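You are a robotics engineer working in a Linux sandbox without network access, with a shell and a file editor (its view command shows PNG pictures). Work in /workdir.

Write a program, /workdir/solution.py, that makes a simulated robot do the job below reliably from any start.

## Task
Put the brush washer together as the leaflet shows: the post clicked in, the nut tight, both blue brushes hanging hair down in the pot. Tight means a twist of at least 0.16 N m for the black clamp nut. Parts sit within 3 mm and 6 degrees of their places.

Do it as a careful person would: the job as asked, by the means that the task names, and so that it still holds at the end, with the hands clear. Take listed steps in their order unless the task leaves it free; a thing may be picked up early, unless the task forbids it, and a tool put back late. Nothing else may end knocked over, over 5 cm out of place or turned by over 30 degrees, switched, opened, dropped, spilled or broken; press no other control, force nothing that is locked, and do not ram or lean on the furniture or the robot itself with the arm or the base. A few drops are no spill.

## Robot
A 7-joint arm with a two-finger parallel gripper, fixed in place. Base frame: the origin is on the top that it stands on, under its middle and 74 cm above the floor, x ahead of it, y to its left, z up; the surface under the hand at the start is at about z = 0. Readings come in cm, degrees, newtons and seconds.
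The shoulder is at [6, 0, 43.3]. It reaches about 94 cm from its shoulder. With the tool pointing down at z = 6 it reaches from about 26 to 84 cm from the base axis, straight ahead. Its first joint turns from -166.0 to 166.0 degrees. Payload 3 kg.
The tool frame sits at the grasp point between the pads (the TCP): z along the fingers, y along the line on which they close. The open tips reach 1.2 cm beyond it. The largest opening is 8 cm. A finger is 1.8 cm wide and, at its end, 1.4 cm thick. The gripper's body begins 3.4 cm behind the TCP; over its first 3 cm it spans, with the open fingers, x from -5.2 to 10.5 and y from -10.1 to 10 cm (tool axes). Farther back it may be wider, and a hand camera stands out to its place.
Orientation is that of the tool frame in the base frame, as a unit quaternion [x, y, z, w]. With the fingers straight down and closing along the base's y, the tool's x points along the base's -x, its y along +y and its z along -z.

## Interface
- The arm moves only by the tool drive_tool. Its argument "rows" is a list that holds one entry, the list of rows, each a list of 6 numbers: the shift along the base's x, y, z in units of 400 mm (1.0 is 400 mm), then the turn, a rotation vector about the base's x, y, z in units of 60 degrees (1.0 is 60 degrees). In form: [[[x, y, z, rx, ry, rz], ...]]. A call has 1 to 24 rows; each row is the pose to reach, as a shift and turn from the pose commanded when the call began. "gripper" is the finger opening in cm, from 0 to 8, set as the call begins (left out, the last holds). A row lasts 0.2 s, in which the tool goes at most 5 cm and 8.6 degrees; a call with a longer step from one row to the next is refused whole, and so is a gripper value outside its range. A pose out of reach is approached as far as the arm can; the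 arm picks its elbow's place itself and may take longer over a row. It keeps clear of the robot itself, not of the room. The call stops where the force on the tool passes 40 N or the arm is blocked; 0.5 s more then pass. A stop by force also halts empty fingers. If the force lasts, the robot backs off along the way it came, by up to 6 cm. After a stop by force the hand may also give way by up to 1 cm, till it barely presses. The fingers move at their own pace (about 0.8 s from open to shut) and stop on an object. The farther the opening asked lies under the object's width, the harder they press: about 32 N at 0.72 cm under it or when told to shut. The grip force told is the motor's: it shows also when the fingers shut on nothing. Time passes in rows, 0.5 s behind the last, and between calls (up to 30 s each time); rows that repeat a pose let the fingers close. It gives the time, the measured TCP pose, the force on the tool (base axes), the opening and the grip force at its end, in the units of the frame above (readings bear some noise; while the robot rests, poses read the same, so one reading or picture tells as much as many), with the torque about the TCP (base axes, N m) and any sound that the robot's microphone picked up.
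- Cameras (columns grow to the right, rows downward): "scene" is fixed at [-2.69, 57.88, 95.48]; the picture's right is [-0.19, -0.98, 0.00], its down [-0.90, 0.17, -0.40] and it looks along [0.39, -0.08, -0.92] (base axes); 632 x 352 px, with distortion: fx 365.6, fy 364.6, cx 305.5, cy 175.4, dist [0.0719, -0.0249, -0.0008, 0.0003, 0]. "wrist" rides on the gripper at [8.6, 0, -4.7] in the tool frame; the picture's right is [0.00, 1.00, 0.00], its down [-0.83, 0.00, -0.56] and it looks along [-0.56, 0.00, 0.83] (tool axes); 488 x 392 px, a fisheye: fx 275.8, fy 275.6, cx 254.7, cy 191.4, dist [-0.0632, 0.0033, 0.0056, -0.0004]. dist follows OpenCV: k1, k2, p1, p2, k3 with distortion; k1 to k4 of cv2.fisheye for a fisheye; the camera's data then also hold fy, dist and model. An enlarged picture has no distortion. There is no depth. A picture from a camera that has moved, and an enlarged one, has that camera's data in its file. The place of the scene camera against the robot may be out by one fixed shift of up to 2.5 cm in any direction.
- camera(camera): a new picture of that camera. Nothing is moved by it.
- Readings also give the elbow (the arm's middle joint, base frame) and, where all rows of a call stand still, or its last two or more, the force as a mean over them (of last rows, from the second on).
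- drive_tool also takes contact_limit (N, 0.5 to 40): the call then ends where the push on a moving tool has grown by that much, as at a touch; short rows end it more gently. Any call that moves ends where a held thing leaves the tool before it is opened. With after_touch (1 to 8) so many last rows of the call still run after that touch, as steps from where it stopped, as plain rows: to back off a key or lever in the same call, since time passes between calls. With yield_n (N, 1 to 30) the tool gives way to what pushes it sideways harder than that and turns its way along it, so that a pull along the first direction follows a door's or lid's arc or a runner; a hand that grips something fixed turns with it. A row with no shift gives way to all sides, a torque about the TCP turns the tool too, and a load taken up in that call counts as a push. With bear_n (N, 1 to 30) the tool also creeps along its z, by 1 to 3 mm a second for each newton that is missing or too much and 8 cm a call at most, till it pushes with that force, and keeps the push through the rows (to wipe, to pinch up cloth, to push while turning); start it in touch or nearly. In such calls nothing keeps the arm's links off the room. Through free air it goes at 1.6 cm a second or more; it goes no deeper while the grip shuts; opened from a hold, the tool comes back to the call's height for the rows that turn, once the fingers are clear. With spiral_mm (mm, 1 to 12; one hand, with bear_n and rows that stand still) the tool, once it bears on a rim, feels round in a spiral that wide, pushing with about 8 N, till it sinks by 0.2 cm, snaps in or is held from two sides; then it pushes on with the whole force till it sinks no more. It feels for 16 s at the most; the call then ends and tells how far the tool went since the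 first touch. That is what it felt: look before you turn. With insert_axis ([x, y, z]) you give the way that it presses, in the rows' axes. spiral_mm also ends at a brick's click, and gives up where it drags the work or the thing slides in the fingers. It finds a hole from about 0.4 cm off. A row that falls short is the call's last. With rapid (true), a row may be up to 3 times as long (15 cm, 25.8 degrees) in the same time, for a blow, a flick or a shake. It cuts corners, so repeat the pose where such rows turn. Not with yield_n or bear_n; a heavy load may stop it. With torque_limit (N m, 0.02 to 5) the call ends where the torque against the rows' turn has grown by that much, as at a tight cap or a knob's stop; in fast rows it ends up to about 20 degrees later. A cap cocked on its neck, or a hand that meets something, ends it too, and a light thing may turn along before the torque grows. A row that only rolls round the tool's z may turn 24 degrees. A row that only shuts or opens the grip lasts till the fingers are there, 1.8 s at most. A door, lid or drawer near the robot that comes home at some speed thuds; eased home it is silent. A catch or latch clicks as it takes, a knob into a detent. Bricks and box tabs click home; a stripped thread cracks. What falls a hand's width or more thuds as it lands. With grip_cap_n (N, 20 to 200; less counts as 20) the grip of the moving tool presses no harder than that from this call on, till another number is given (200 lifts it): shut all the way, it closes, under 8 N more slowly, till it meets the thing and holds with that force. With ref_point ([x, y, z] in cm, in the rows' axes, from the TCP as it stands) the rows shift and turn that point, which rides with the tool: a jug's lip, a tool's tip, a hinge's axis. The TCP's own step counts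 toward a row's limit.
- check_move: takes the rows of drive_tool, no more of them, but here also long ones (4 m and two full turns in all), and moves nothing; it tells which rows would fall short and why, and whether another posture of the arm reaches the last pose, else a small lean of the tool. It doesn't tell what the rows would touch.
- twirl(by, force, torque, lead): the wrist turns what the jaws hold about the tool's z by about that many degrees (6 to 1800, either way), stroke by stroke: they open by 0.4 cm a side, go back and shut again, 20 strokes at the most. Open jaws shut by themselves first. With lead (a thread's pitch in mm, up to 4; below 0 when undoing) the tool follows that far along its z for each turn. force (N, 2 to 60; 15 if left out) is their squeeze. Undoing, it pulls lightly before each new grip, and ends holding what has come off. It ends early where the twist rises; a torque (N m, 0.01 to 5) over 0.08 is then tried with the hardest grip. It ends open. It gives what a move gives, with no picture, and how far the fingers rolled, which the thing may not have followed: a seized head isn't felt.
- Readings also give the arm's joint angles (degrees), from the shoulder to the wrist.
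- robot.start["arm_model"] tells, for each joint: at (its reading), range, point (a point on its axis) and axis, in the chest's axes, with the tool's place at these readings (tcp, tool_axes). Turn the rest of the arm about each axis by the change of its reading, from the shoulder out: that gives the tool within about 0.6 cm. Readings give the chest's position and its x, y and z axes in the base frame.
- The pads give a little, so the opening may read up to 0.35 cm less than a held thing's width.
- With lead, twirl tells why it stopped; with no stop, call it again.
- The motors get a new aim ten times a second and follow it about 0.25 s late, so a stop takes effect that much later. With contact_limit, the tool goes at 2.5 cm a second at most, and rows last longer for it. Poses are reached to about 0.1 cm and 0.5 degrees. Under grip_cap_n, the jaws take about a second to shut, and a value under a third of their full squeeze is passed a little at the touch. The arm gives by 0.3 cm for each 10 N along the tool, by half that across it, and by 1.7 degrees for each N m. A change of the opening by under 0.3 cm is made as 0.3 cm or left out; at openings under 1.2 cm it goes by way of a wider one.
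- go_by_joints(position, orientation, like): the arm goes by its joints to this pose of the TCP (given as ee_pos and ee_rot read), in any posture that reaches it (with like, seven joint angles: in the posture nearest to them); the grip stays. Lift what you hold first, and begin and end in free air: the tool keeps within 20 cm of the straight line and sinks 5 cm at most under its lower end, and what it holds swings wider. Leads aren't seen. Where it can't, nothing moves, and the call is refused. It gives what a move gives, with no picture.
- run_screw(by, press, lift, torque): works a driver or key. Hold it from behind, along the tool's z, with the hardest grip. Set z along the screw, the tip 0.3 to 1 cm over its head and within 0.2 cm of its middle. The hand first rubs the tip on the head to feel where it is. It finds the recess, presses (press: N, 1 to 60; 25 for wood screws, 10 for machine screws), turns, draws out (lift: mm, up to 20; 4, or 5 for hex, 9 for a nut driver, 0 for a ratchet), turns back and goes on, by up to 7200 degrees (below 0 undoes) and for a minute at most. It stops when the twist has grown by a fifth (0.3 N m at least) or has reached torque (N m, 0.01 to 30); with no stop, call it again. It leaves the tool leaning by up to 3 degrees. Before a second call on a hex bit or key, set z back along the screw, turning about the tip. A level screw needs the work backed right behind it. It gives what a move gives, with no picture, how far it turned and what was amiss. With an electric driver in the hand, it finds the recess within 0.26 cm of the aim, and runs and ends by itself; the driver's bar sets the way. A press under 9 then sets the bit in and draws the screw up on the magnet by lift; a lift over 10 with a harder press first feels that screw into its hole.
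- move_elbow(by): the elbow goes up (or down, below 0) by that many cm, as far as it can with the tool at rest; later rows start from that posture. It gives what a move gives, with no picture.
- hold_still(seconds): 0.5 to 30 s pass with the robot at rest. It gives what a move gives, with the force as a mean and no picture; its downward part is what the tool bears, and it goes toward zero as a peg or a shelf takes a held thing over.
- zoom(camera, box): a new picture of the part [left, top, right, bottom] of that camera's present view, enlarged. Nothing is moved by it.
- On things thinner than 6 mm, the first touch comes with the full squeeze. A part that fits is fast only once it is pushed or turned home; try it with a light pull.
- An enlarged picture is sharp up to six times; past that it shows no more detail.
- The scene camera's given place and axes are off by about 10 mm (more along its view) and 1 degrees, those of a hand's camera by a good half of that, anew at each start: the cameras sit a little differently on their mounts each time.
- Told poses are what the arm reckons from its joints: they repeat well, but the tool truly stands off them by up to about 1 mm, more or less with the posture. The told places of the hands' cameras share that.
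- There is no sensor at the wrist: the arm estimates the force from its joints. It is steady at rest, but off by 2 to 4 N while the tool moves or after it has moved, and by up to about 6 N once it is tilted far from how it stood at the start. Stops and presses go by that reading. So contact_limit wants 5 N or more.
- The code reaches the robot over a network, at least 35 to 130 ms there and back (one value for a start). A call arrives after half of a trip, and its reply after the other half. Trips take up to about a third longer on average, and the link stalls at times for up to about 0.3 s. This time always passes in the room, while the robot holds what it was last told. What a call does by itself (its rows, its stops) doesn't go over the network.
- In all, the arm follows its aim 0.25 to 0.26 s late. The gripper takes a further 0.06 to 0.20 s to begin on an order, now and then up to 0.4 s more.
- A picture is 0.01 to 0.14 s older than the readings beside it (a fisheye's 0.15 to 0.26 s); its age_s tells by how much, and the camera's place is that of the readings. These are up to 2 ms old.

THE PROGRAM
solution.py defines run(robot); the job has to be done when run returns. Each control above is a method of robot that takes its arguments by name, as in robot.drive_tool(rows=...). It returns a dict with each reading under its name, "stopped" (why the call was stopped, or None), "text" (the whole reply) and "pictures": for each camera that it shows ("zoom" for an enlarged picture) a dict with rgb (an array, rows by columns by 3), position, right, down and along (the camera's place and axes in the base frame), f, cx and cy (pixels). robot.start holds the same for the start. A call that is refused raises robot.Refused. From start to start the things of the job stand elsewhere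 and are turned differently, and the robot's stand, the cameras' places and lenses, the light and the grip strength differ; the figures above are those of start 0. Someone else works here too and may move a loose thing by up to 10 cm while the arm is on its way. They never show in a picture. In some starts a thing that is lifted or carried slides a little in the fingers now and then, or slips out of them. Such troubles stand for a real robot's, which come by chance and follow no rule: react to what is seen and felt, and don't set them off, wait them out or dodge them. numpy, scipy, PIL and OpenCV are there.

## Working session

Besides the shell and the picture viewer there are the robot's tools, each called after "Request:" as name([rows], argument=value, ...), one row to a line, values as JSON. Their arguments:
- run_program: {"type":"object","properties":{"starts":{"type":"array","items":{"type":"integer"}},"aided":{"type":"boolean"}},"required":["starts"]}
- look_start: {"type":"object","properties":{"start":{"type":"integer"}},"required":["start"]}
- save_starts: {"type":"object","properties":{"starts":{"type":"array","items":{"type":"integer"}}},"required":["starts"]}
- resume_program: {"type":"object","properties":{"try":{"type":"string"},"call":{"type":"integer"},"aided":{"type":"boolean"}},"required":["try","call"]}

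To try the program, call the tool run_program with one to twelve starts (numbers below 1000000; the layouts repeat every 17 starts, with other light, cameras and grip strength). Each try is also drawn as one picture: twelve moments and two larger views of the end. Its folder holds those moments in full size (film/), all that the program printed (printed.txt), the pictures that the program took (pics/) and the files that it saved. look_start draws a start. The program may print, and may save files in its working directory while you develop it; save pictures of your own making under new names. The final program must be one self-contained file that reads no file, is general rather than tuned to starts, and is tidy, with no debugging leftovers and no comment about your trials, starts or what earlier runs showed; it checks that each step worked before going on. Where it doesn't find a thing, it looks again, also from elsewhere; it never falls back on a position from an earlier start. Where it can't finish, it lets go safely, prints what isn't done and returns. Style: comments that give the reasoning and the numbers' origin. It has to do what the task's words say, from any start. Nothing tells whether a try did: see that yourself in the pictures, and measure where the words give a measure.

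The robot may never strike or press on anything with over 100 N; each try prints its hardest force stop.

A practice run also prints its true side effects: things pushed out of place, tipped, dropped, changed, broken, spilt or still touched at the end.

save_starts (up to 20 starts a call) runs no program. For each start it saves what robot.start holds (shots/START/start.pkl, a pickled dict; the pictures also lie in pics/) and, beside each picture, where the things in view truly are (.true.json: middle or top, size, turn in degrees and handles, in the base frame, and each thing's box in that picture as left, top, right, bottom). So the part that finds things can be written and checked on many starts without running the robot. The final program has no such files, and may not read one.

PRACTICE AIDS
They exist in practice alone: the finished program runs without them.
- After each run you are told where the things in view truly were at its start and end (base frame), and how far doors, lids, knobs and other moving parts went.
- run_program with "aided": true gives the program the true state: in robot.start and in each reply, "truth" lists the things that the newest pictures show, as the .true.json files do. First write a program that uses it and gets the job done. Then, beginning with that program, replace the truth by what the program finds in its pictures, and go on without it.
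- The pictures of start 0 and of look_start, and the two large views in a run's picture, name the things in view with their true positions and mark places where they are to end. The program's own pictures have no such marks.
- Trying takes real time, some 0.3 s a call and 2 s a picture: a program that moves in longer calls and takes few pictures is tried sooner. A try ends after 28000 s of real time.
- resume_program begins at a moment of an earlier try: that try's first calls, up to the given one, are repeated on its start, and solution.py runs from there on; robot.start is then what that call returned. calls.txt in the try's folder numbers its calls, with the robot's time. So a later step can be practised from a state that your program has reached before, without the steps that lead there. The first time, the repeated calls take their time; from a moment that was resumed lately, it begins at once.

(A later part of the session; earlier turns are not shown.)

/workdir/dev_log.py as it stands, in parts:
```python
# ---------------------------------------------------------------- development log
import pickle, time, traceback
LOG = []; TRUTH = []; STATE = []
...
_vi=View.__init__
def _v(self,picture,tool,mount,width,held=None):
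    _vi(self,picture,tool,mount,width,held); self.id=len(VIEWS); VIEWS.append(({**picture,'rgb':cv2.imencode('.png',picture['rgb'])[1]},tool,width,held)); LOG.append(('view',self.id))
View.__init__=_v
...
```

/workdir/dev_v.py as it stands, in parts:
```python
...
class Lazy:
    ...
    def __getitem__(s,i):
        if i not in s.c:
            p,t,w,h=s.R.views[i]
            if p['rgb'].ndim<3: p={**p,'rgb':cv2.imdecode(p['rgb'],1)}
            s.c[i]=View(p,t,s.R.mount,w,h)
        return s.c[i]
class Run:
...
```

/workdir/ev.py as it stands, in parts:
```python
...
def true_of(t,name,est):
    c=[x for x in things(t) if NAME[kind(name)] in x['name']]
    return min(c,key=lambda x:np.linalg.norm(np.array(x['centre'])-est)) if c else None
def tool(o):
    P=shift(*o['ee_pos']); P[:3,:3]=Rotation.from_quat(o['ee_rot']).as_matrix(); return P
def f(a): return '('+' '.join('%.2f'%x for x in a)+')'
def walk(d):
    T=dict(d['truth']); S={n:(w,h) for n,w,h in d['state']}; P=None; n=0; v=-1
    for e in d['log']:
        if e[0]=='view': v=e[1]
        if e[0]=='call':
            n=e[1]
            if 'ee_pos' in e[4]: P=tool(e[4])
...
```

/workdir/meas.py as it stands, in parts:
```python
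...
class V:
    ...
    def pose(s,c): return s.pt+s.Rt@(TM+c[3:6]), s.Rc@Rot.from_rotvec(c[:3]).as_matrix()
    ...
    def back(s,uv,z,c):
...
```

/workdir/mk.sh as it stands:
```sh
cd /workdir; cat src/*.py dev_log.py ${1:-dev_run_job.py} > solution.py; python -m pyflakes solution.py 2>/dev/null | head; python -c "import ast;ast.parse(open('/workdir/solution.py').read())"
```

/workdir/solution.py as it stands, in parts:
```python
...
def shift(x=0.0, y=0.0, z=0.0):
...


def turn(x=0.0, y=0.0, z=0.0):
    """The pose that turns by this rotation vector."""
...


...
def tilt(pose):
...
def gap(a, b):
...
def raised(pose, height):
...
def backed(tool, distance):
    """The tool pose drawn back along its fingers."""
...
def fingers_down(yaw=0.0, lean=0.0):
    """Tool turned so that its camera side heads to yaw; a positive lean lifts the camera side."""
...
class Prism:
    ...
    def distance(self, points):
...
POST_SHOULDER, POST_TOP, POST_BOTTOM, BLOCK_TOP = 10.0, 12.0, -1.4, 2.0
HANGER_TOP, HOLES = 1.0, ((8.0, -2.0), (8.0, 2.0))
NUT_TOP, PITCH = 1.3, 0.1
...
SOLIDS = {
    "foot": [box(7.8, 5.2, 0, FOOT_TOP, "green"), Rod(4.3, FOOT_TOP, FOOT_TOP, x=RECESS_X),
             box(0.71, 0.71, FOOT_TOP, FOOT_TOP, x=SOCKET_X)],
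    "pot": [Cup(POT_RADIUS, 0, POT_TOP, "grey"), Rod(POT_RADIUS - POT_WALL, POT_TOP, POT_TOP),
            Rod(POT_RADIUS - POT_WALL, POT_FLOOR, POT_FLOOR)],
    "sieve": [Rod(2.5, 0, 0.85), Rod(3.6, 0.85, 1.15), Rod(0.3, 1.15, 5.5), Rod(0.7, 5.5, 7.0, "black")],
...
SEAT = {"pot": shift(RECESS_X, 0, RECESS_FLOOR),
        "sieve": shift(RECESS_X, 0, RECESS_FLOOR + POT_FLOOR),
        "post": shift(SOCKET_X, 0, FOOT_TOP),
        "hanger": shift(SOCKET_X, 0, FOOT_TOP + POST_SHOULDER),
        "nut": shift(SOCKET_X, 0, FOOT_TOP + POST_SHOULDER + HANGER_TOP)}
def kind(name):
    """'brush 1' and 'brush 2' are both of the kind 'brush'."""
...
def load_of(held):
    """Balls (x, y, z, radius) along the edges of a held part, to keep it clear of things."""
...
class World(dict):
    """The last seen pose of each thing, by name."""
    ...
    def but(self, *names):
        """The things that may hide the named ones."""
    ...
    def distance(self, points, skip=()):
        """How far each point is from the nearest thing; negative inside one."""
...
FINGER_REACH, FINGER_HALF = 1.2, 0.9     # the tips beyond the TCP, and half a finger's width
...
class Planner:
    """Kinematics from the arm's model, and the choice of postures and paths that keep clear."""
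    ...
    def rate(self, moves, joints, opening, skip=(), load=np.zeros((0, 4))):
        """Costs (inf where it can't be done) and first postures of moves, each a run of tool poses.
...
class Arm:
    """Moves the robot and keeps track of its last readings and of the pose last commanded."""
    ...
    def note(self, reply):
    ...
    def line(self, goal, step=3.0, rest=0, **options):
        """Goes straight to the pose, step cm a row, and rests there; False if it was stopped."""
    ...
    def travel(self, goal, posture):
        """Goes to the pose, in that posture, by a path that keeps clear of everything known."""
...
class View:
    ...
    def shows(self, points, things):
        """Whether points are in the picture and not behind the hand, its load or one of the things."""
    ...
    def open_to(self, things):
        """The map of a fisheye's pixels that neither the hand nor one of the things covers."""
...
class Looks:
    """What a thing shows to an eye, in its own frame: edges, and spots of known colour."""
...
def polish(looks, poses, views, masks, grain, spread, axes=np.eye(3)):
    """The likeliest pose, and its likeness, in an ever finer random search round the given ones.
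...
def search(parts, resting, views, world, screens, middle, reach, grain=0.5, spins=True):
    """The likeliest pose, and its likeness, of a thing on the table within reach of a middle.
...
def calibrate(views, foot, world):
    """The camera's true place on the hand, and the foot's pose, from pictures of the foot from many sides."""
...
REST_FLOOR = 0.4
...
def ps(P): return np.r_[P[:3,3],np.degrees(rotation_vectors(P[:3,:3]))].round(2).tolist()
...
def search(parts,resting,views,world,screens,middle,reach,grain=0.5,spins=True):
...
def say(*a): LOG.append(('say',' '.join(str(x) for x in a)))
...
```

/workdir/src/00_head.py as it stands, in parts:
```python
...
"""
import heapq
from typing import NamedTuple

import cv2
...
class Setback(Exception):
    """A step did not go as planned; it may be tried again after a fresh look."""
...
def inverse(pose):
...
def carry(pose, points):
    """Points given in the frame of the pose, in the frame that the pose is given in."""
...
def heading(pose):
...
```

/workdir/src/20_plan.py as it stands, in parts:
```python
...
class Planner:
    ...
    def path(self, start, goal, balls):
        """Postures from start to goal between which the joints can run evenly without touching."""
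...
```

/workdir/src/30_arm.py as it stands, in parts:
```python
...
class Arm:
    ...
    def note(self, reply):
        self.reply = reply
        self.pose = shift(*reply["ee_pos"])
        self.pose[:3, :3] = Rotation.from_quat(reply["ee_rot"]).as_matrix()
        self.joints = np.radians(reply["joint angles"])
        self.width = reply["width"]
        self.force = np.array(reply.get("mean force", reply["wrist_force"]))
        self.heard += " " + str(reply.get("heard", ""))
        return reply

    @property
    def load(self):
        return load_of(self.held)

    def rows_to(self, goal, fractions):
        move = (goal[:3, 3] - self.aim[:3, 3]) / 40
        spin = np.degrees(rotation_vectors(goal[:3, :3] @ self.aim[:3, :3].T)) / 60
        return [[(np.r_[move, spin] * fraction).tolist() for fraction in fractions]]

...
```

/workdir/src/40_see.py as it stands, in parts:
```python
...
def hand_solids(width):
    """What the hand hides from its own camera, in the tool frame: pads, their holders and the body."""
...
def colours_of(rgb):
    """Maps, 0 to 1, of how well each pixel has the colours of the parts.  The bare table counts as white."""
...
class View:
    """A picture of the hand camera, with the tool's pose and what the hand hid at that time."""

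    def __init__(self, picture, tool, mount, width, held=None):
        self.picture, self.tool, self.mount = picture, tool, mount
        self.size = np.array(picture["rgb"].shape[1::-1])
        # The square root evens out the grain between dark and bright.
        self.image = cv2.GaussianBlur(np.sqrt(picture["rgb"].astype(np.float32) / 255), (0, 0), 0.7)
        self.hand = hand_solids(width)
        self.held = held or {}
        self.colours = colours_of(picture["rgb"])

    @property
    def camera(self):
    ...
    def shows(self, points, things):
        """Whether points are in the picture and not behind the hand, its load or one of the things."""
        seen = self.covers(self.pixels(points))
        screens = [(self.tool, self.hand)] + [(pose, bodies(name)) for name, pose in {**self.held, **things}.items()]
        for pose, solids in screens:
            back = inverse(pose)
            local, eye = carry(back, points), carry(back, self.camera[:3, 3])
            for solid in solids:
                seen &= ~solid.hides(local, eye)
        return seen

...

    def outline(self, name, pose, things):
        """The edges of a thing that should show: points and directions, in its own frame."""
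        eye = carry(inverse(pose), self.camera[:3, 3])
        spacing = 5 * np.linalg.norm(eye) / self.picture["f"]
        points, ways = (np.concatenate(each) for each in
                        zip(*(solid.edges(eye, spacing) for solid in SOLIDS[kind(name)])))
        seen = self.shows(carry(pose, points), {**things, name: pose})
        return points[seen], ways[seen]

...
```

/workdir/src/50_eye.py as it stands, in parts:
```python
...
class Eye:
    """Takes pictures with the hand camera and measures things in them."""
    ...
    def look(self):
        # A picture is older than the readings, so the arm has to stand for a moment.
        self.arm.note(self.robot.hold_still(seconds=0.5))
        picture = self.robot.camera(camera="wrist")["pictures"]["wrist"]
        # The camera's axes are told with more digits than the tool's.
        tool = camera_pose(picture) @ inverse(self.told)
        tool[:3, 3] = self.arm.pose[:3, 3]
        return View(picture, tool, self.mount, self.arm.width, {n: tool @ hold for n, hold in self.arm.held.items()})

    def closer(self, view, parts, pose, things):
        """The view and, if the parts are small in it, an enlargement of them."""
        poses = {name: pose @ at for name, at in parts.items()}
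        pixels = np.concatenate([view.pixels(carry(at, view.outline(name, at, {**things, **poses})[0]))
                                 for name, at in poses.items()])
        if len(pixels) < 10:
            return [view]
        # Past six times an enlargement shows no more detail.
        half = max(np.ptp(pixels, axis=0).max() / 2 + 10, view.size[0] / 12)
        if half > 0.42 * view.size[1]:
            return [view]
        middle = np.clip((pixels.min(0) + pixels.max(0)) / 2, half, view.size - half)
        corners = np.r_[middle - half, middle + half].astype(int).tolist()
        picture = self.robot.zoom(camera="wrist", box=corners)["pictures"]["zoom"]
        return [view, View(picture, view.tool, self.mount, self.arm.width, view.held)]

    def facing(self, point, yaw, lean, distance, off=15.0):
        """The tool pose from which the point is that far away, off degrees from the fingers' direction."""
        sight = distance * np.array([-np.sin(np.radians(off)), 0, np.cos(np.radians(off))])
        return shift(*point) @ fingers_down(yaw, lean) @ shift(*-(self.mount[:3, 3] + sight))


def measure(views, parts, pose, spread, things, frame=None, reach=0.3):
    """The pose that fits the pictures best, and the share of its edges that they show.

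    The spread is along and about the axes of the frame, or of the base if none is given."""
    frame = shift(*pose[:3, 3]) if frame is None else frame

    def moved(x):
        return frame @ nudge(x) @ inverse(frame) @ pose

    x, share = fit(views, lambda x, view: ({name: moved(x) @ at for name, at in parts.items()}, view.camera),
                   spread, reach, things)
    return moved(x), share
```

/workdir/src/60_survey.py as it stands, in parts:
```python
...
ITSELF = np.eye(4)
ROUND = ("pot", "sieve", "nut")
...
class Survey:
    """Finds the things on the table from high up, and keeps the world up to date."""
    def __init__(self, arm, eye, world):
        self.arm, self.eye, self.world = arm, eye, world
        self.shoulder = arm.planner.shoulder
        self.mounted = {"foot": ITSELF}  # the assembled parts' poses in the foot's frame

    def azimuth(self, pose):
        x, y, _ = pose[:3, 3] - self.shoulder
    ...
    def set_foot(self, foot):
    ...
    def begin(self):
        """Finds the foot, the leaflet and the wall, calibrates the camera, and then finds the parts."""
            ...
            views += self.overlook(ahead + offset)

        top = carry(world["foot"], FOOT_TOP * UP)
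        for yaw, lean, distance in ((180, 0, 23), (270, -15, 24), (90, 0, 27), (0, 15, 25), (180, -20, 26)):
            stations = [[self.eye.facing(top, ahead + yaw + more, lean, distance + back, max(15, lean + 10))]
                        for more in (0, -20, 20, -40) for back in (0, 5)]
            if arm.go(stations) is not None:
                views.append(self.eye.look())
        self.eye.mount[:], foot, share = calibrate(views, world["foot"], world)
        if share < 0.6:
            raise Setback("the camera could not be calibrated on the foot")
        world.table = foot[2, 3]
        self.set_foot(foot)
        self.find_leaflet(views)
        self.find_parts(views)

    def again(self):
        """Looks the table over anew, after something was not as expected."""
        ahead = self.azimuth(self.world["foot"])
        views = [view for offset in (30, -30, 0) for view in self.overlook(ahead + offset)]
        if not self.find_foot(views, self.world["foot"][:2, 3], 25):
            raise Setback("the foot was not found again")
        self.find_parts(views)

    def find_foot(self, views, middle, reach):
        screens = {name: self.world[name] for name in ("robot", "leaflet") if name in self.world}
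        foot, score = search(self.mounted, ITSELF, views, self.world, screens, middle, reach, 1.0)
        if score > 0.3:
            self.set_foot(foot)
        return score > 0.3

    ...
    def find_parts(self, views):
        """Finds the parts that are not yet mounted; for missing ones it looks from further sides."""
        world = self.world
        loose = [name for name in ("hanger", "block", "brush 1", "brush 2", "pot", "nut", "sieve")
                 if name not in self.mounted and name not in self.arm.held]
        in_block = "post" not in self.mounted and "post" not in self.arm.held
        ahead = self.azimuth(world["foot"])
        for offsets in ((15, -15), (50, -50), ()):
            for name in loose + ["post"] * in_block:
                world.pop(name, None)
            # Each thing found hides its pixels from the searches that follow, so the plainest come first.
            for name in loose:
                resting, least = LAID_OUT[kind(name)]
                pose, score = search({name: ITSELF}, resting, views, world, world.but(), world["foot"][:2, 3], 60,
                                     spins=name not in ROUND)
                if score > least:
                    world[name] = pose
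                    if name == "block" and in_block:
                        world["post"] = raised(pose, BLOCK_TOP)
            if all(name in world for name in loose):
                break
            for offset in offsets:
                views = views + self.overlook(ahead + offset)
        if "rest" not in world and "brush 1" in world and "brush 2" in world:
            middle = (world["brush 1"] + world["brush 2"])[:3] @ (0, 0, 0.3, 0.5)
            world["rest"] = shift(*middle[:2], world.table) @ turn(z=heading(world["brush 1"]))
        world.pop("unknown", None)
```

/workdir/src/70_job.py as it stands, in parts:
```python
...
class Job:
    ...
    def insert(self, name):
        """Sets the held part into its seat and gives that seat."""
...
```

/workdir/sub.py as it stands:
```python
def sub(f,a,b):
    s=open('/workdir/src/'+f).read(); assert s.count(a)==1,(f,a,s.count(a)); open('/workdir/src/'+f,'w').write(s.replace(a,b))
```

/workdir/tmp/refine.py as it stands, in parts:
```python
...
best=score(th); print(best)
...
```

View /workdir/tmp/a.png

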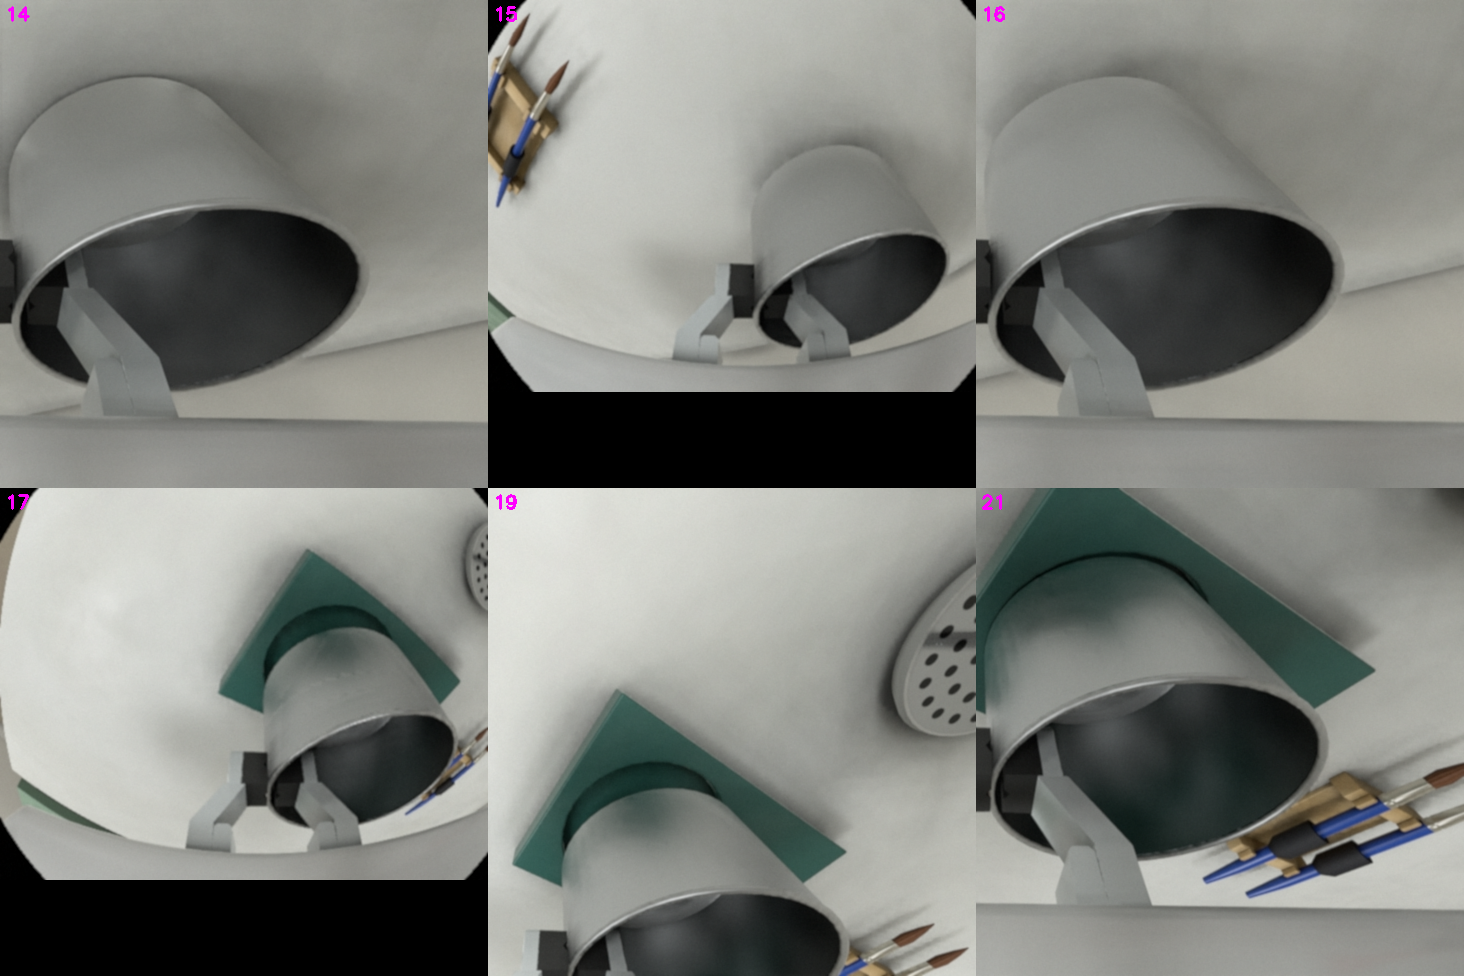

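```bash
cd /workdir && cp -r src src_v1 && python - <<'E'
from sub import sub
sub('00_head.py','import heapq\n','import heapq\nfrom functools import cached_property\n')
sub('40_see.py','''    def __init__(self, picture, tool, mount, width, held=None):
        self.picture, self.tool, self.mount = picture, tool, mount
        self.size = np.array(picture["rgb"].shape[1::-1])
        # The square root evens out the grain between dark and bright.
        self.image = cv2.GaussianBlur(np.sqrt(picture["rgb"].astype(np.float32) / 255), (0, 0), 0.7)
        self.hand = hand_solids(width)
        self.held = held or {}
        self.colours = colours_of(picture["rgb"])
''','''    def __init__(self, picture, tool, mount, width):
        self.picture, self.tool, self.mount = picture, tool, mount
        self.size = np.array(picture["rgb"].shape[1::-1])
        self.hand = hand_solids(width)

    @cached_property
    def image(self):
        # The square root evens out the grain between dark and bright.
        return cv2.GaussianBlur(np.sqrt(self.picture["rgb"].astype(np.float32) / 255), (0, 0), 0.7)

    @cached_property
    def colours(self):
        return colours_of(self.picture["rgb"])
''')
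sub('40_see.py','not behind the hand, its load or one of the things','not behind the hand or one of the things')
sub('40_see.py','for name, pose in {**self.held, **things}.items()]','for name, pose in things.items()]')
sub('50_eye.py','self.arm.width, {n: tool @ hold for n, hold in self.arm.held.items()})','self.arm.width)')
sub('50_eye.py','self.arm.width, view.held)]','self.arm.width)]')
sub('50_eye.py','''    def facing(self''','''    def would_see(self, tool, parts, things):
        """How many cm of the parts' edges a picture from that tool pose would show."""
        view = View(self.robot.start["pictures"]["wrist"], tool, self.mount, self.arm.width)
        things = {**things, **parts, **self.arm.holding(tool)}
        return sum(len(view.outline(name, pose, things, 0.5)[0]) / 2 for name, pose in parts.items())

    def facing(self''')
sub('40_see.py','''    def outline(self, name, pose, things):
        """The edges of a thing that should show: points and directions, in its own frame."""
        eye = carry(inverse(pose), self.camera[:3, 3])
        spacing = 5 * np.linalg.norm(eye) / self.picture["f"]
''','''    def outline(self, name, pose, things, spacing=None):
        """The edges of a thing that should show: points and directions, in its own frame."""
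        eye = carry(inverse(pose), self.camera[:3, 3])
        spacing = spacing or 5 * np.linalg.norm(eye) / self.picture["f"]      # five pixels
''')
sub('30_arm.py','''        self.heard += " " + str(reply.get("heard", ""))
        return reply
''','''        self.heard += " " + str(reply.get("heard", ""))
        # The thinnest grip, on the pot's wall, still reads 0.3 cm.
        if self.held and (self.width < 0.15 or "left the tool" in str(reply["stopped"])):
            self.aim = self.pose
            raise Setback(f"the {self.held.popitem()[0]} slipped out of the fingers")
        return reply

    def holding(self, tool):
        """Where the held part is, by its name, if the tool is at that pose."""
        return {name: tool @ hold for name, hold in self.held.items()}
''')
E
sed -i 's/def _v(self,picture,tool,mount,width,held=None):/def _v(self,picture,tool,mount,width):/; s/    _vi(self,picture,tool,mount,width,held); self.id/    _vi(self,picture,tool,mount,width)\n    if sys._getframe(1).f_code.co_name=="would_see": return\n    self.id/; s/,tool,width,held)); LOG/,tool,width,None)); LOG/; s/import pickle, time, traceback/import pickle, time, traceback, sys/' dev_log.py; sed -i 's/View(p,t,s.R.mount,w,h)/View(p,t,s.R.mount,w)/' dev_v.py
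cat > tmp/t13.py <<'E'
import sys; sys.path.insert(0,'.')
from ev import *
# visible edge length against share and true error, for foot measurements
rows=[]
for r in sorted(glob.glob('runs/015*')):
    R=Run(r.split('/')[1]); d=R.__dict__
    for e,n,v,P,t,(w,h) in walk(d):
        if e[0]=='measure' and 'foot' in e[2] and t:
            V=R.V[e[1][0]]; parts={k:e[3]@a for k,a in e[2].items()}
            th={**e[5],**parts,**{k:V.tool@x for k,x in h.items()}}
            L=[len(V.outline(k,p,th,.5)[0])/2 for k,p in parts.items()]
            x=true_of(t,'foot',0)
            if x: rows.append((sum(L),r[5:],n,list(h),L,round(e[8][1],2),f(np.r_[(e[8][0][:3,3]-x['centre'])[:2],(heading(e[8][0])-x['yaw']+90)%180-90])))
for x in sorted(rows): print(*x)
E
python tmp/t13.py | awk 'NR<40 || NR%4==0'
```

```text
2.5 015_start2 368 ['brush 1'] [0.0, 2.5] 0.0 (0.06 -0.06 -0.98)
2.5 015_start6 276 ['hanger'] [2.5] 0.37 (-0.09 0.09 2.12)
3.0 015_start2 301 ['brush 1'] [0.0, 3.0] 0.0 (-0.00 0.08 0.22)
3.0 015_start2 317 ['brush 1'] [0.0, 3.0] 0.0 (-0.00 -0.11 -1.02)
3.0 015_start2 334 ['brush 1'] [0.0, 3.0] 0.0 (0.05 -0.06 -0.60)
3.0 015_start2 351 ['brush 1'] [0.0, 3.0] 0.0 (0.06 -0.01 -1.27)
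3.0 015_start2 385 ['brush 1'] [0.0, 3.0] 0.0 (-0.06 -0.08 -1.73)
3.0 015_start6 328 ['hanger'] [3.0] 0.35 (-0.06 -0.07 -0.08)
3.5 015_start6 224 ['hanger'] [3.5] 0.44 (0.07 -0.06 -0.41)
3.5 015_start6 302 ['hanger'] [3.5] 0.41 (-0.06 -0.03 0.43)
7.5 015_start6 250 ['hanger'] [7.5] 0.35 (-0.08 0.05 0.99)
10.5 015_start3 282 ['brush 1'] [6.5, 4.0] 0.47 (0.08 0.00 0.04)
10.5 015_start3 299 ['brush 1'] [6.5, 4.0] 0.39 (0.05 0.06 0.04)
10.5 015_start3 316 ['brush 1'] [6.5, 4.0] 0.44 (0.07 0.16 -0.07)
10.5 015_start3 333 ['brush 1'] [6.5, 4.0] 0.28 (0.02 0.06 0.03)
10.5 015_start3 350 ['brush 1'] [6.5, 4.0] 0.42 (0.10 0.13 0.34)
10.5 015_start3 367 ['brush 1'] [6.5, 4.0] 0.47 (0.09 0.05 0.44)
22.0 015_start1 248 [] [22.0] 0.89 (0.02 -0.03 0.08)
23.0 015_start2 258 ['nut'] [23.0] 0.84 (-0.01 0.00 0.23)
25.5 015_start1 230 ['nut'] [25.5] 0.82 (-0.06 -0.03 -0.39)
28.5 015_start4 229 ['nut'] [28.5] 0.88 (0.05 -0.03 -0.02)
29.0 015_start2 129 ['sieve'] [29.0] 0.79 (0.00 0.00 -0.04)
30.5 015_start4 274 ['brush 1'] [22.0, 8.5] 0.82 (0.11 -0.01 0.26)
31.0 015_start1 322 ['brush 2'] [25.0, 6.0] 0.76 (0.25 -0.08 0.47)
31.5 015_start2 169 ['post'] [31.5] 0.7 (0.02 -0.04 -0.25)
34.0 015_start1 276 ['brush 1'] [25.5, 8.5] 0.68 (0.20 0.01 -0.48)
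35.0 015_start4 322 ['brush 2'] [22.5, 12.5] 0.8 (0.14 -0.07 0.14)
43.0 015_start6 145 ['post'] [43.0] 0.84 (-0.12 0.05 -0.14)
45.0 015_start2 84 ['pot'] [45.0] 0.82 (0.04 0.01 -0.31)
46.0 015_start2 101 [] [46.0] 0.85 (0.04 -0.05 0.12)
49.0 015_start2 231 [] [49.0] 0.77 (0.02 -0.02 0.00)
49.5 015_start4 56 ['pot'] [49.5] 0.9 (0.06 -0.03 0.03)
50.0 015_start4 71 [] [50.0] 0.88 (0.07 -0.06 0.06)
52.0 015_start4 97 ['sieve'] [52.0] 0.92 (0.04 -0.07 0.03)
52.0 015_start4 113 [] [52.0] 0.93 (0.04 -0.05 0.02)
52.5 015_start1 203 [] [52.5] 0.74 (-0.03 0.03 -0.38)
53.5 015_start6 165 [] [53.5] 0.87 (-0.04 0.03 -0.15)
54.5 015_start4 202 [] [54.5] 0.76 (0.05 -0.11 0.45)
55.5 015_start1 113 [] [55.5] 0.9 (-0.04 0.09 0.07)
56.0 015_start3 233 ['nut'] [56.0] 0.8 (-0.08 -0.03 -0.13)
62.5 015_start4 159 [] [62.5] 0.91 (0.12 -0.04 0.00)
65.5 015_start1 188 ['hanger'] [65.5] 0.83 (-0.04 -0.02 -0.32)
66.0 015_start4 187 ['hanger'] [66.0] 0.72 (0.05 -0.05 0.03)
69.0 015_start3 143 ['post'] [69.0] 0.85 (0.05 0.01 0.07)
69.5 015_start7 153 ['pot'] [69.5] 0.73 (0.11 0.06 0.08)
70.5 015_start2 278 [] [70.5] 0.69 (-0.00 0.08 0.22)
71.0 015_start4 247 [] [71.0] 0.79 (0.08 0.00 0.43)
71.5 015_start1 71 [] [71.5] 0.82 (0.05 0.09 0.04)
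```

```bash
cd /workdir && cat > src/70_job.py <<'E'
# ---------------------------------------------------------------- handling the parts

class Handling(NamedTuple):
    """How a kind of part is gripped and set in."""
    spot: tuple                          # where the TCP goes, in the part's frame
    spins: tuple                         # turns of the hand about the part's axis that grip it alike
    leans: tuple                         # and its leans about the closing line
    opening: float                       # of the fingers, before and after the grip
    width: float                         # as the fingers read it when it is held
    entry: float                         # how far above its seat it first meets the other parts
    slack: float                         # how far above its seat it may come to a stop once it is in
    swing: float                         # how far it is apt to swing in the fingers between two looks
    sides: tuple = (0.0,)                # how far beside the spot the fingers close


ANY_SPIN = tuple(range(0, 360, 30))
HANDLING = {
    # The pot is wider than the fingers open, so it is taken by its wall.
    "pot": Handling((0, 0, 4.2), ANY_SPIN, (0, 15, -15, 30, -30), 3.0, 0.4, 0.8, 0.4, 2, (3.98, -3.98)),
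    "sieve": Handling((0, 0, 6.1), ANY_SPIN, (0, 15, -15, 30, -30, 42, -42), 3.0, 1.3, 5.8, 0.5, 2),
    "post": Handling((0, 0, 9.25), (0, 90, 180, 270), (0, 15, -15, 30, -30), 4.0, 1.6, 1.4, 0.6, 2),
    # The hanger's sides are parallel at its wide end only, far from its centre of weight.
    "hanger": Handling((7.95, 0, 1.0), (0, 180), (0, 10, -10, 20, -20, 30, -30), 8.0, 6.35, 2.0, 0.4, 8),
    # The nut slides over the stud's end till its thread bears, 0.6 above its seat.
    "nut": Handling((0, 0, 1.55), ANY_SPIN, (0, 15, -15, 30, -30), 5.0, 2.7, 1.0, 0.85, 1),
    # A brush is taken across its collar; the hand then lies nearly level when the brush hangs.
    "brush": Handling((0, 0, 1.6), tuple(range(0, 360, 15)), (75, 82, 90, 105, -65, -75, -90, -105),
                      3.0, 1.25, 8.5, 0.8, 4),
}
ORDER = ("pot", "sieve", "post", "hanger", "nut", "brush 1", "brush 2")
WASHER = ("foot", "pot", "sieve", "post", "hanger")      # what the fingers come close to at a seat
STANDOFF = 9.0                           # the hand looks at a part from this far back
HOVER = 3.0                              # a carried part clears what it is to enter by this much
TOUCH = 7.0                              # a touch, clear of the 4 N that the force errs by in motion
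TWIST = 0.3                              # N m: the 0.16 asked for, and the 0.12 that the reading errs by
IN_SIGHT = 20.0                          # so many cm of the washer's edges tell its place to about 1 mm
ATTEMPTS = 9
# Till the nut clamps it, the hanger droops as far as the play of its square hole lets it.
DROOP = shift(0.8) @ turn(y=6) @ shift(-0.8)


class Job:
    def __init__(self, robot):
        self.robot, self.world = robot, World()
        self.planner = Planner(robot.start, self.world)
        self.arm = Arm(robot, self.planner)
        self.eye = Eye(robot, self.arm)
        self.survey = Survey(self.arm, self.eye, self.world)
        self.mounted = self.survey.mounted
        self.origin = None               # where the held part was taken from
        self.bias = ITSELF               # what the pictures err by on the held part, in the tool frame

    # ---- planning

    def seats(self, name):
        """The poses in the foot's frame in which the part would be mounted."""
        if name == "hanger":
            return [SEAT[name]]
        seat = SEAT.get(name)
        if kind(name) == "brush":
            holes = [SEAT["hanger"] @ shift(x, y, HANGER_TOP) for x, y in HOLES]
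            holes = [at for at in holes if all(gap(at, other) > 2 for other in self.mounted.values())]
            # The hole farther from the robot is filled first, while no other brush stands in the way.
            seat = max(holes, key=lambda at: gap(self.world["foot"] @ at, shift(*self.planner.shoulder)))
        return [seat @ turn(z=spin) for spin in HANDLING[kind(name)].spins]

    def spare_places(self, name):
        """Poses for the part on a free spot of the table, between the places where things first stood."""
        ground = self.survey.ground
        spots = np.array([a + (b - a) * part for a in ground for b in ground for part in (0.25, 0.5)])
        room = self.world.distance(spots, ("table", name))
        # The arm is most at ease about 50 cm from its shoulder.
        ease = np.minimum(room, 14) - 0.3 * np.abs(np.linalg.norm((spots - self.planner.shoulder)[:, :2], axis=1) - 50)
        return [shift(*spots[ease.argmax()]) @ turn(z=yaw) @ RESTING[kind(name)] @ turn(z=spin)
                for yaw in ANY_SPIN for spin in (HANDLING["brush"].spins if kind(name) == "brush" else (0,))]

    def grips(self, name):
        """The tool poses that would grip the part where it is, from above and clear of what it lies on."""
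        how, pose = HANDLING[kind(name)], self.world[name]
        tips = [(x, y, FINGER_REACH) for x in (-FINGER_HALF, FINGER_HALF) for y in (-how.width / 2, how.width / 2)]
        tools = [pose @ shift(*how.spot) @ turn(z=spin) @ shift(y=side) @ fingers_down(0, lean)
                 for spin in how.spins for side in how.sides for lean in how.leans]
        floor = self.world.table + 0.15 + REST_FLOOR * (kind(name) == "brush" and pose[2, 3] > self.world.table + 1.2)
        return [raised(tool, max(floor - carry(tool, tips)[:, 2].min(), 0))
                for tool in tools if tool[2, 2] < -0.6 and abs(tool[2, 1]) < 0.3]

    def ways_in(self, name, hold, places, joints):
        """The hand's moves for those of the places it can serve: above one, down to it, and back from it.

        Gives the cost, index and first posture of the best."""
        how = HANDLING[kind(name)]
        ways = [[raised(goal, how.entry + HOVER), goal, backed(goal, STANDOFF)] for goal in places @ inverse(hold)]
        costs, postures = self.planner.rate(ways, joints, how.opening, (*WASHER, "block", "rest"), load_of({name: hold}))
        return costs.min(), costs.argmin(), postures[costs.argmin()]

    def plan(self, name, places):
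        """The grip and the posture that best serve both to take the part and to set it in one of the places."""
        how, world = HANDLING[kind(name)], self.world
        tools, beside = self.grips(name), (name, "block", "rest") + WASHER * self.survey.on_washer(world[name])
        if not tools:
            return None
        costs, postures = self.planner.rate([[backed(tool, STANDOFF), tool, raised(tool, how.entry + HOVER)]
                                             for tool in tools], self.arm.joints, how.opening, beside)
        costs += [8 * (1 + tool[2, 2]) + 5 * abs(tool[2, 1]) for tool in tools]      # upright is best
        pose, options = world.pop(name), []
        for i in np.argsort(costs)[:np.isfinite(costs).sum()]:
            cost = self.ways_in(name, inverse(tools[i]) @ pose, places, postures[i])[0]
            if np.isfinite(cost):
                options.append((costs[i] + cost, i))
            if len(options) == 10:
                break
        world[name] = pose
        say("plan", name, [round(float(c), 1) for c, _ in sorted(options)[:1]], [ps(inverse(pose) @ tools[i]) for _, i in sorted(options)[:1]])
        return (tools[min(options)[1]], postures[min(options)[1]]) if options else None

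    # ---- watching

    def sight(self, name, view):
        """Measures a part where it stands, in the view from the standoff; gives the pictures used."""
        world, expected = self.world, self.world[name]
        # The bright steel of the post hardly shows against the table; the block that it stands in does.
        in_block = name == "post" and "block" in world and gap(expected, world["block"]) < BLOCK_TOP + 0.5
        parts = {"block": shift(z=-BLOCK_TOP), name: ITSELF} if in_block else {name: ITSELF}
        resting = turn(z=-heading(expected)) @ shift(*-expected[:2, 3], -world.table) @ expected
        others = world.but(*parts)
        pose, score = search(parts, resting, [view], world, others, expected[:2, 3], 14, spins=name not in ROUND)
        if score < 0.15:
            raise Setback(f"the {name} is not where it was")
        if name == "post" or name in ROUND:
            step = 90 if name == "post" else 0.1
            pose = pose @ turn(z=step * round((heading(expected) - heading(pose)) / step))
        views = self.eye.closer(view, parts, pose, others)
        pose, share = measure(views, parts, pose, (0.3, 0.3, 0.03, 0.1, 0.1, 2), others)
        world.update({part: pose @ at for part, at in parts.items()})
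        say("sight", name, round(score, 2), round(share, 2), ps(inverse(expected) @ pose))
        if gap(pose, expected) > 2 or pose[:3, 0] @ expected[:3, 0] < 0.98:
            raise Setback(f"the {name} has moved")
        return parts, views

    def seen_hold(self, view):
        """The held part's pose in the hand, as the pictures show it."""
        (name, hold), = self.arm.held.items()
        how, tool, parts, others = HANDLING[kind(name)], view.tool, {name: self.bias @ hold}, self.world.but()
        # The fingers let it slide downwards and swing about their closing line.  Only a brush is
        # turned over in the air, so that it may have slid another way before.
        frame = tool @ turn(y=np.degrees(np.arctan2(-tool[2, 0], -tool[2, 2])))
        across = 0.4 if kind(name) == "brush" else 0.03
        looks = Looks(parts, view.mount[:3, 3], lambda points: view.shows(carry(tool, points), others))
        rival, _ = polish(looks, [tool], [view], [view.open_to({})], 0.15,
                          np.array([across, 0, 0.8, 0, how.swing, 0]), frame[:3, :3])
        views = self.eye.closer(view, parts, tool, others)
        pose, share = likelier(*(measure(views, parts, start, (across / 2, 0.02, 0.2, 0.3, how.swing / 3, 0.3),
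                                         others, frame, 0.15) for start in (tool, rival)))
        say("hold", name, round(share, 2), self.arm.width, ps(inverse(tool) @ pose))
        return inverse(tool) @ pose @ parts[name]

    def check_hold(self, view):
        """Corrects the held part's pose if it has moved in the fingers by more than the pictures err."""
        (name, hold), = self.arm.held.items()
        seen = inverse(self.bias) @ self.seen_hold(view)
        points = load_of({name: ITSELF})[:, :3]
        if np.linalg.norm(carry(seen, points) - carry(hold, points), axis=1).max() > 0.25:
            say("slip", name, ps(seen @ inverse(hold)))
            self.arm.held[name] = seen

    def landmarks(self):
        """What the washer is measured by: the foot, and the hanger once that is clamped to it."""
        return {name: self.mounted[name] for name in ("foot", "hanger")[:1 + ("nut" in self.mounted)]}

    def washer_in_sight(self, tool):
        parts = {name: self.world[name] for name in self.landmarks()}
        return self.eye.would_see(tool, parts, self.world.but())

    def track_washer(self, view):
        """Measures the washer anew, if enough of it is in sight."""
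        if self.washer_in_sight(view.tool) < IN_SIGHT:
            return
        world, parts, foot = self.world, self.landmarks(), self.world["foot"]
        load = self.arm.holding(view.tool)

        def measured():
            others = {**world.but(*parts), **load}
            return measure(self.eye.closer(view, parts, world["foot"], others), parts, world["foot"],
                           (0.15, 0.15, 1e-3, 1e-3, 1e-3, 0.7), others, reach=0.5)

        pose, share = measured()
        if share < 0.6 and self.survey.find_foot([view], foot[:2, 3], 14, load):
            pose, share = likelier((pose, share), measured())
        say("foot", round(share, 2), ps(inverse(foot) @ pose))
        self.survey.set_foot(pose if share > 0.45 else foot)
        if share <= 0.45 or gap(pose, foot) > 1.5:
            raise Setback("the washer is not where it was")

    def observe(self):
        view = self.eye.look()
        self.check_hold(view)
        self.track_washer(view)

    def miss(self, name, place):
        """How far the held part is beside the place, and how far above it."""
        x, y, z = (self.arm.pose @ self.arm.held[name] - place)[:3, 3]
        return np.hypot(x, y), z

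    # ---- taking

    def take(self, name, tool, posture):
        how, arm, world = HANDLING[kind(name)], self.arm, self.world
        grip = inverse(world[name]) @ tool
        arm.grip(how.opening)
        arm.travel(backed(tool, STANDOFF), posture)
        parts, views = self.sight(name, self.eye.look())
        tool = world[name] @ grip
        if not (arm.line(backed(tool, 5), contact_limit=TOUCH) and arm.line(backed(tool, 0.4), 0.4, contact_limit=TOUCH)):
            raise Setback(f"the hand met something on its way to the {name}")
        # A second look from so much nearer tells depth from place, and shows that the part is still there.
        others = world.but(*parts)
        near = self.eye.closer(self.eye.look(), parts, world[name], others)
        pose, share = measure(views + near, parts, world[name], (0.2, 0.2, 0.05, 0.1, 0.1, 1), others)
        still = measure(near, parts, pose, (0.03,) * 6, others, reach=0.05)[1]
        say("near", name, round(share, 2), round(still, 2), ps(inverse(world[name]) @ pose))
        if still < 0.25:
            raise Setback(f"the {name} is not between the fingers")
        world[name] = pose
        arm.aim = arm.pose
        if not arm.line(pose @ grip, 0.15, rest=1, contact_limit=TOUCH):
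            arm.line(backed(arm.pose, 0.1))
        # Closing, the fingers centre the part between them and square it; the rest stays as it was.
        x, _, z = (inverse(arm.pose) @ pose @ grip)[:3, 3]
        width = arm.grip(0)
        say("width", name, width, arm.force)
        if abs(width - how.width) > 0.25:
            arm.grip(how.opening)
            raise Setback(f"the fingers closed to {width:.1f} cm on the {name}")
        self.origin, self.bias = world.pop(name), ITSELF
        arm.held = {name: shift(x, 0, z) @ inverse(grip)}
        # It has not been lifted yet, so whatever else the pictures show is their own error.
        self.bias = self.seen_hold(self.eye.look()) @ inverse(arm.held[name])

    def lift(self, name):
        if not self.arm.line(raised(self.arm.aim, HANDLING[kind(name)].entry + HOVER), 0.8):
            raise Setback(f"the {name} is caught on something")
        self.check_hold(self.eye.look())

    def fetch(self, name):
        """Grips the part so that it can be mounted; if no grip serves, it is first moved to a handier place."""
        if name not in self.world:
            raise Setback(f"the {name} was not found")
        plan = self.plan(name, self.world["foot"] @ self.seats(name))
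        if plan is None:
            places = self.spare_places(name)
            plan = self.plan(name, places)
            if plan:
                self.take(name, *plan)
                self.lift(name)
                self.set_aside(name, places)
                plan = self.plan(name, self.world["foot"] @ self.seats(name))
        if plan is None:
            raise Setback(f"the {name} can't be gripped where it is")
        self.take(name, *plan)

    # ---- setting down

    def way_to(self, name, places):
        """Which of the places the held part is best brought to, and the hand's pose and posture above it."""
        hold = self.arm.held[name]
        cost, choice, posture = self.ways_in(name, hold, places, self.arm.joints)
        if np.isinf(cost):
            raise Setback(f"the {name} can't be brought to its place as it is held")
        return choice, raised(places[choice] @ inverse(hold), HANDLING[kind(name)].entry + HOVER), posture

    def vantage(self, above, posture):
        """A pose and posture near the given ones, from which the hand and its load leave the washer in sight."""
        tools = [turn(z=azimuth) @ shift(out, 0, up) @ turn(z=-azimuth) @ above
                 for azimuth in ANY_SPIN for out in (7, 13) for up in (-7, 0, 6)]
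        costs, postures = self.planner.rate([[tool] for tool in tools], posture, self.arm.width, load=self.arm.load + (0, 0, 0, 2))
        for i in np.flatnonzero(np.isfinite(costs)):
            seen = self.washer_in_sight(tools[i])
            costs[i] += 0.1 * gap(tools[i], above) - 0.15 * min(seen, 50) if seen > IN_SIGHT + 3 else np.inf
        say("vantage", round(costs.min(), 1), (tools[costs.argmin()] - above)[:3, 3].round(), self.washer_in_sight(tools[costs.argmin()]))
        return (tools[costs.argmin()], postures[costs.argmin()]) if np.isfinite(costs.min()) else (above, posture)

    def lower(self, goal):
        """Lowers the hand till it touches; tells how far above the goal that is."""
        touched = not self.arm.line(raised(goal, -0.2), 0.15, contact_limit=TOUCH)
        say("lower", touched, round(self.arm.pose[2, 3] - goal[2, 3], 2), ps(inverse(goal) @ self.arm.pose), self.arm.force)
        return self.arm.pose[2, 3] - goal[2, 3]

    def settle(self, name, place):
        """Sets the held part down from above the place, which is a function since the washer may shift."""
        how, arm = HANDLING[kind(name)], self.arm
        # It stops once on the way, since a part that has slid in the fingers comes down sooner.
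        for height in (1.2, 0.3):
            arm.line(raised(place() @ inverse(arm.held[name]), how.entry + height), 1.0, rest=1, contact_limit=2 * TOUCH)
            if height > 1:
                self.observe()
                # Steering from where the hand truly stands takes out what the arm falls short by.
                arm.aim = arm.pose
        goal = place() @ inverse(arm.held[name])
        if self.lower(goal) > how.slack and name in ("pot", "post", "nut"):
            arm.note(self.robot.drive_tool(rows=[[[0.0] * 6] * 3], bear_n=8, spiral_mm=4, insert_axis=[0, 0, -1]))
            arm.aim = arm.pose
            say("spiral", arm.reply["stopped"], ps(inverse(goal) @ arm.pose))
            self.lower(raised(arm.pose, goal[2, 3] - arm.pose[2, 3]))
        self.observe()
        beside, above = self.miss(name, place())
        say("miss", name, round(beside, 2), round(above, 2))
        if beside > 0.8 or above > how.slack:
            raise Setback(f"the {name} stopped {above:.1f} cm above its place and {beside:.1f} cm beside it")

    def insert(self, name):
        """Carries the held part to the washer, sets it in, and gives its seat."""
        arm, world, seats = self.arm, self.world, self.seats(name)
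        choice, above, posture = self.way_to(name, world["foot"] @ seats)
        hidden = self.washer_in_sight(above) < IN_SIGHT + 3
        arm.travel(*(self.vantage(above, posture) if hidden else (above, posture)))
        self.observe()
        if hidden:
            arm.travel(above, posture)
            self.check_hold(self.eye.look())
        self.settle(name, lambda: world["foot"] @ seats[choice])
        return seats[choice]

    def set_aside(self, name, places):
        """Puts the held part down in one of the places."""
        choice, above, posture = self.way_to(name, places)
        self.arm.travel(above, posture)
        self.check_hold(self.eye.look())
        self.settle(name, lambda: places[choice])
        self.world[name] = self.arm.holding(self.arm.pose)[name]
        self.let_go(name)

    def let_go(self, name):
        self.arm.held = {}
        self.arm.grip(HANDLING[kind(name)].opening)
        self.arm.line(backed(self.arm.aim, STANDOFF), 1.5)

    # ---- fastening

    def press_home(self):
        """Presses the post down ever harder, till it clicks."""
        arm = self.arm
        touch, resting = arm.aim, arm.force[2]
        # The arm gives by 0.3 cm for each 10 N, and the click takes 25 N at the most.
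        for depth in np.arange(0.3, 2.6, 0.15):
            if "snap" in arm.heard or arm.force[2] - resting > 30 or not arm.line(raised(touch, -depth), 0.1, rest=2):
                break
        say("press", arm.heard.strip(), arm.force, round(depth, 2))
        arm.line(raised(arm.aim, arm.pose[2, 3] - arm.aim[2, 3]), 0.2)
        if "snap" not in arm.heard:
            raise Setback("the post did not click in")

    def tighten(self):
        """Screws down the nut that sits on the stud, with the hand upright."""
        arm, how = self.arm, HANDLING["nut"]
        upright = shift(*carry(arm.pose @ arm.held.pop("nut"), how.spot)) @ fingers_down(heading(arm.pose))
        if tilt(inverse(upright) @ arm.pose) > 2 or gap(upright, arm.pose) > 0.2:
            arm.grip(how.opening)
            arm.line(upright, 0.5, rest=1)
        seated = carry(self.world["foot"] @ SEAT["nut"], how.spot)[2]
        # It has six turns to go, and one call of the twirl makes at least two.
        for _ in range(6):
            reply = arm.note(self.robot.twirl(by=1800, force=15, torque=TWIST, lead=10 * PITCH))
            arm.aim = arm.pose
            say("twirl", reply["fingers rolled"], reply["stopped"], round(arm.pose[2, 3] - seated, 2), ps(inverse(upright) @ arm.pose))
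            if reply["stopped"] and "twist" not in reply["stopped"]:
                raise Setback(f"the nut could not be turned ({reply['stopped']})")
            if reply["stopped"] and arm.pose[2, 3] < seated + 0.55:
                self.mounted["hanger"] = SEAT["hanger"]
                return
            if arm.pose[2, 3] < seated - 0.3:
                break
        raise Setback("the nut did not come tight")

    def confirm(self, name, seat):
        """Checks in the pictures that the part that was let go sits in its seat."""
        world, view = self.world, self.eye.look()
        seat = seat @ DROOP if name == "hanger" else seat
        self.survey.set_foot(world["foot"])
        world[name] = world["foot"] @ seat
        self.track_washer(view)
        # A nut that is tight has drawn the hanger level.
        for part in (name, "hanger")[:1 + (name == "nut")]:
            parts, others = {part: ITSELF}, world.but(part)
            place = world["foot"] @ (seat if part == name else self.mounted[part])
            pose, share = measure(self.eye.closer(view, parts, place, others), parts, place,
                                  (0.15, 0.15, 0.1, 2, 2, 2), others)
            say("confirm", part, round(share, 2), ps(inverse(place) @ pose))
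            if share < 0.4 or gap(pose, place) > 0.4 or tilt(inverse(place) @ pose) > 4:
                raise Setback(f"the {part} does not sit as it should")
        self.mounted[name] = seat
        self.survey.set_foot(world["foot"])

    # ---- the whole

    def mount(self, name):
        if not self.arm.held:
            self.fetch(name)
        seat = self.seats(name)[0]
        beside, above = self.miss(name, self.world["foot"] @ seat)
        # A part that already sits in its seat may be fast there, and is not pulled at.
        if beside > 0.3 or above > HANDLING[kind(name)].slack:
            self.lift(name)
            seat = self.insert(name)
        if name == "post":
            self.press_home()
        if name == "nut":
            self.tighten()
        self.let_go(name)
        self.confirm(name, seat)

    def recover(self, name, attempt):
        """A part in the hand is tried twice more and then put back.  With the hand empty, all is looked for anew."""
        arm = self.arm
        if arm.held and attempt % 3 == 0:
            self.lift(name)
            self.set_aside(name, [self.origin])
        if not arm.held:
            arm.grip(max(arm.opening, HANDLING[kind(name)].opening))
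            arm.line(backed(arm.aim, 6), 1.0, contact_limit=2 * TOUCH)
            self.survey.again(name, self.seats(name)[0])

    def persist(self, step, failure):
        """Runs step(attempt) till it passes without a setback."""
        for attempt in range(ATTEMPTS):
            try:
                return step(attempt)
            except Setback as setback:
                print(f"Setback: {setback}.")
                say("setback", setback)
        raise Setback(failure)

    def assemble(self):
        self.persist(lambda attempt: self.survey.begin(), "the table could not be surveyed")
        for name in ORDER:
            def step(attempt):
                say("==", name, attempt)
                if attempt:
                    self.recover(name, attempt)
                self.mount(name)
            self.persist(step, f"the {name} could not be mounted")


RESTING = {"brush": shift(z=0.7) @ turn(x=90), "pot": ITSELF, "sieve": ITSELF, "hanger": ITSELF, "nut": ITSELF, "post": shift(z=-POST_BOTTOM)}
E
python - <<'E'
import sys; sys.path.insert(0,'/workdir')
from sub import sub
sub('50_eye.py','''    return moved(x), share
''','''    return moved(x), share


def likelier(kept, rival):
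    """Of two measurements the one that begins from the known pose, unless the other is clearly better."""
    return rival if rival[1] > kept[1] + 0.08 else kept
''')
sub('60_survey.py','''        self.mounted = {"foot": ITSELF}  # the assembled parts' poses in the foot's frame
''','''        self.mounted = {"foot": ITSELF}  # the assembled parts' poses in the foot's frame
        self.ground = []                 # points that are known to lie on the table
''')
sub('60_survey.py','''        self.eye.mount[:], foot, share = calibrate(views, world["foot"], world)
        if share < 0.6:
            raise Setback("the camera could not be calibrated on the foot")
        world.table = foot[2, 3]
''','''        mount, foot, share = calibrate(views, world["foot"], world)
        say("calibrate", round(share, 2))
        if share < 0.6:
            raise Setback("the camera could not be calibrated on the foot")
        self.eye.mount[:], world.table = mount, foot[2, 3]
''')
sub('60_survey.py','''        self.find_parts(views)

    def again(self):
        """Looks the table over anew, after something was not as expected."""
''','''        self.find_parts(views)
        self.ground = [np.r_[pose[:2, 3], world.table] for pose in world.but("robot", "leaflet").values()]

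    def again(self, name, seat):
        """Looks the table over anew, and for the named part the washer too, round its seat."""
''')
sub('60_survey.py','''            raise Setback("the foot was not found again")
        self.find_parts(views)

    def find_foot(self, views, middle, reach):
        screens = {name: self.world[name] for name in ("robot", "leaflet") if name in self.world}
''','''            raise Setback("the foot was not found again")
        self.find_parts(views)

    def on_washer(self, pose):
        return bool(SOLIDS["foot"][0].beside(carry(inverse(self.world["foot"]), pose[:3, 3])) < 0)

    def find_foot(self, views, middle, reach, load=()):
        screens = {name: self.world[name] for name in ("robot", "leaflet") if name in self.world} | dict(load)
''')
sub('60_survey.py','''                 if name not in self.mounted and name not in self.arm.held]
        in_block = "post" not in self.mounted and "post" not in self.arm.held
''','''                 if name not in self.mounted]
        in_block = "post" not in self.mounted
''')
E
sed -i 's/turn(z=azimuth) @ shift(out, 0, up) @ turn(z=-azimuth) @ above/shift(*carry(turn(z=azimuth), (out, 0, up))) @ above/' src/70_job.py; sh mk.sh; wc -l solution.py
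```

```text
1537 solution.py
```

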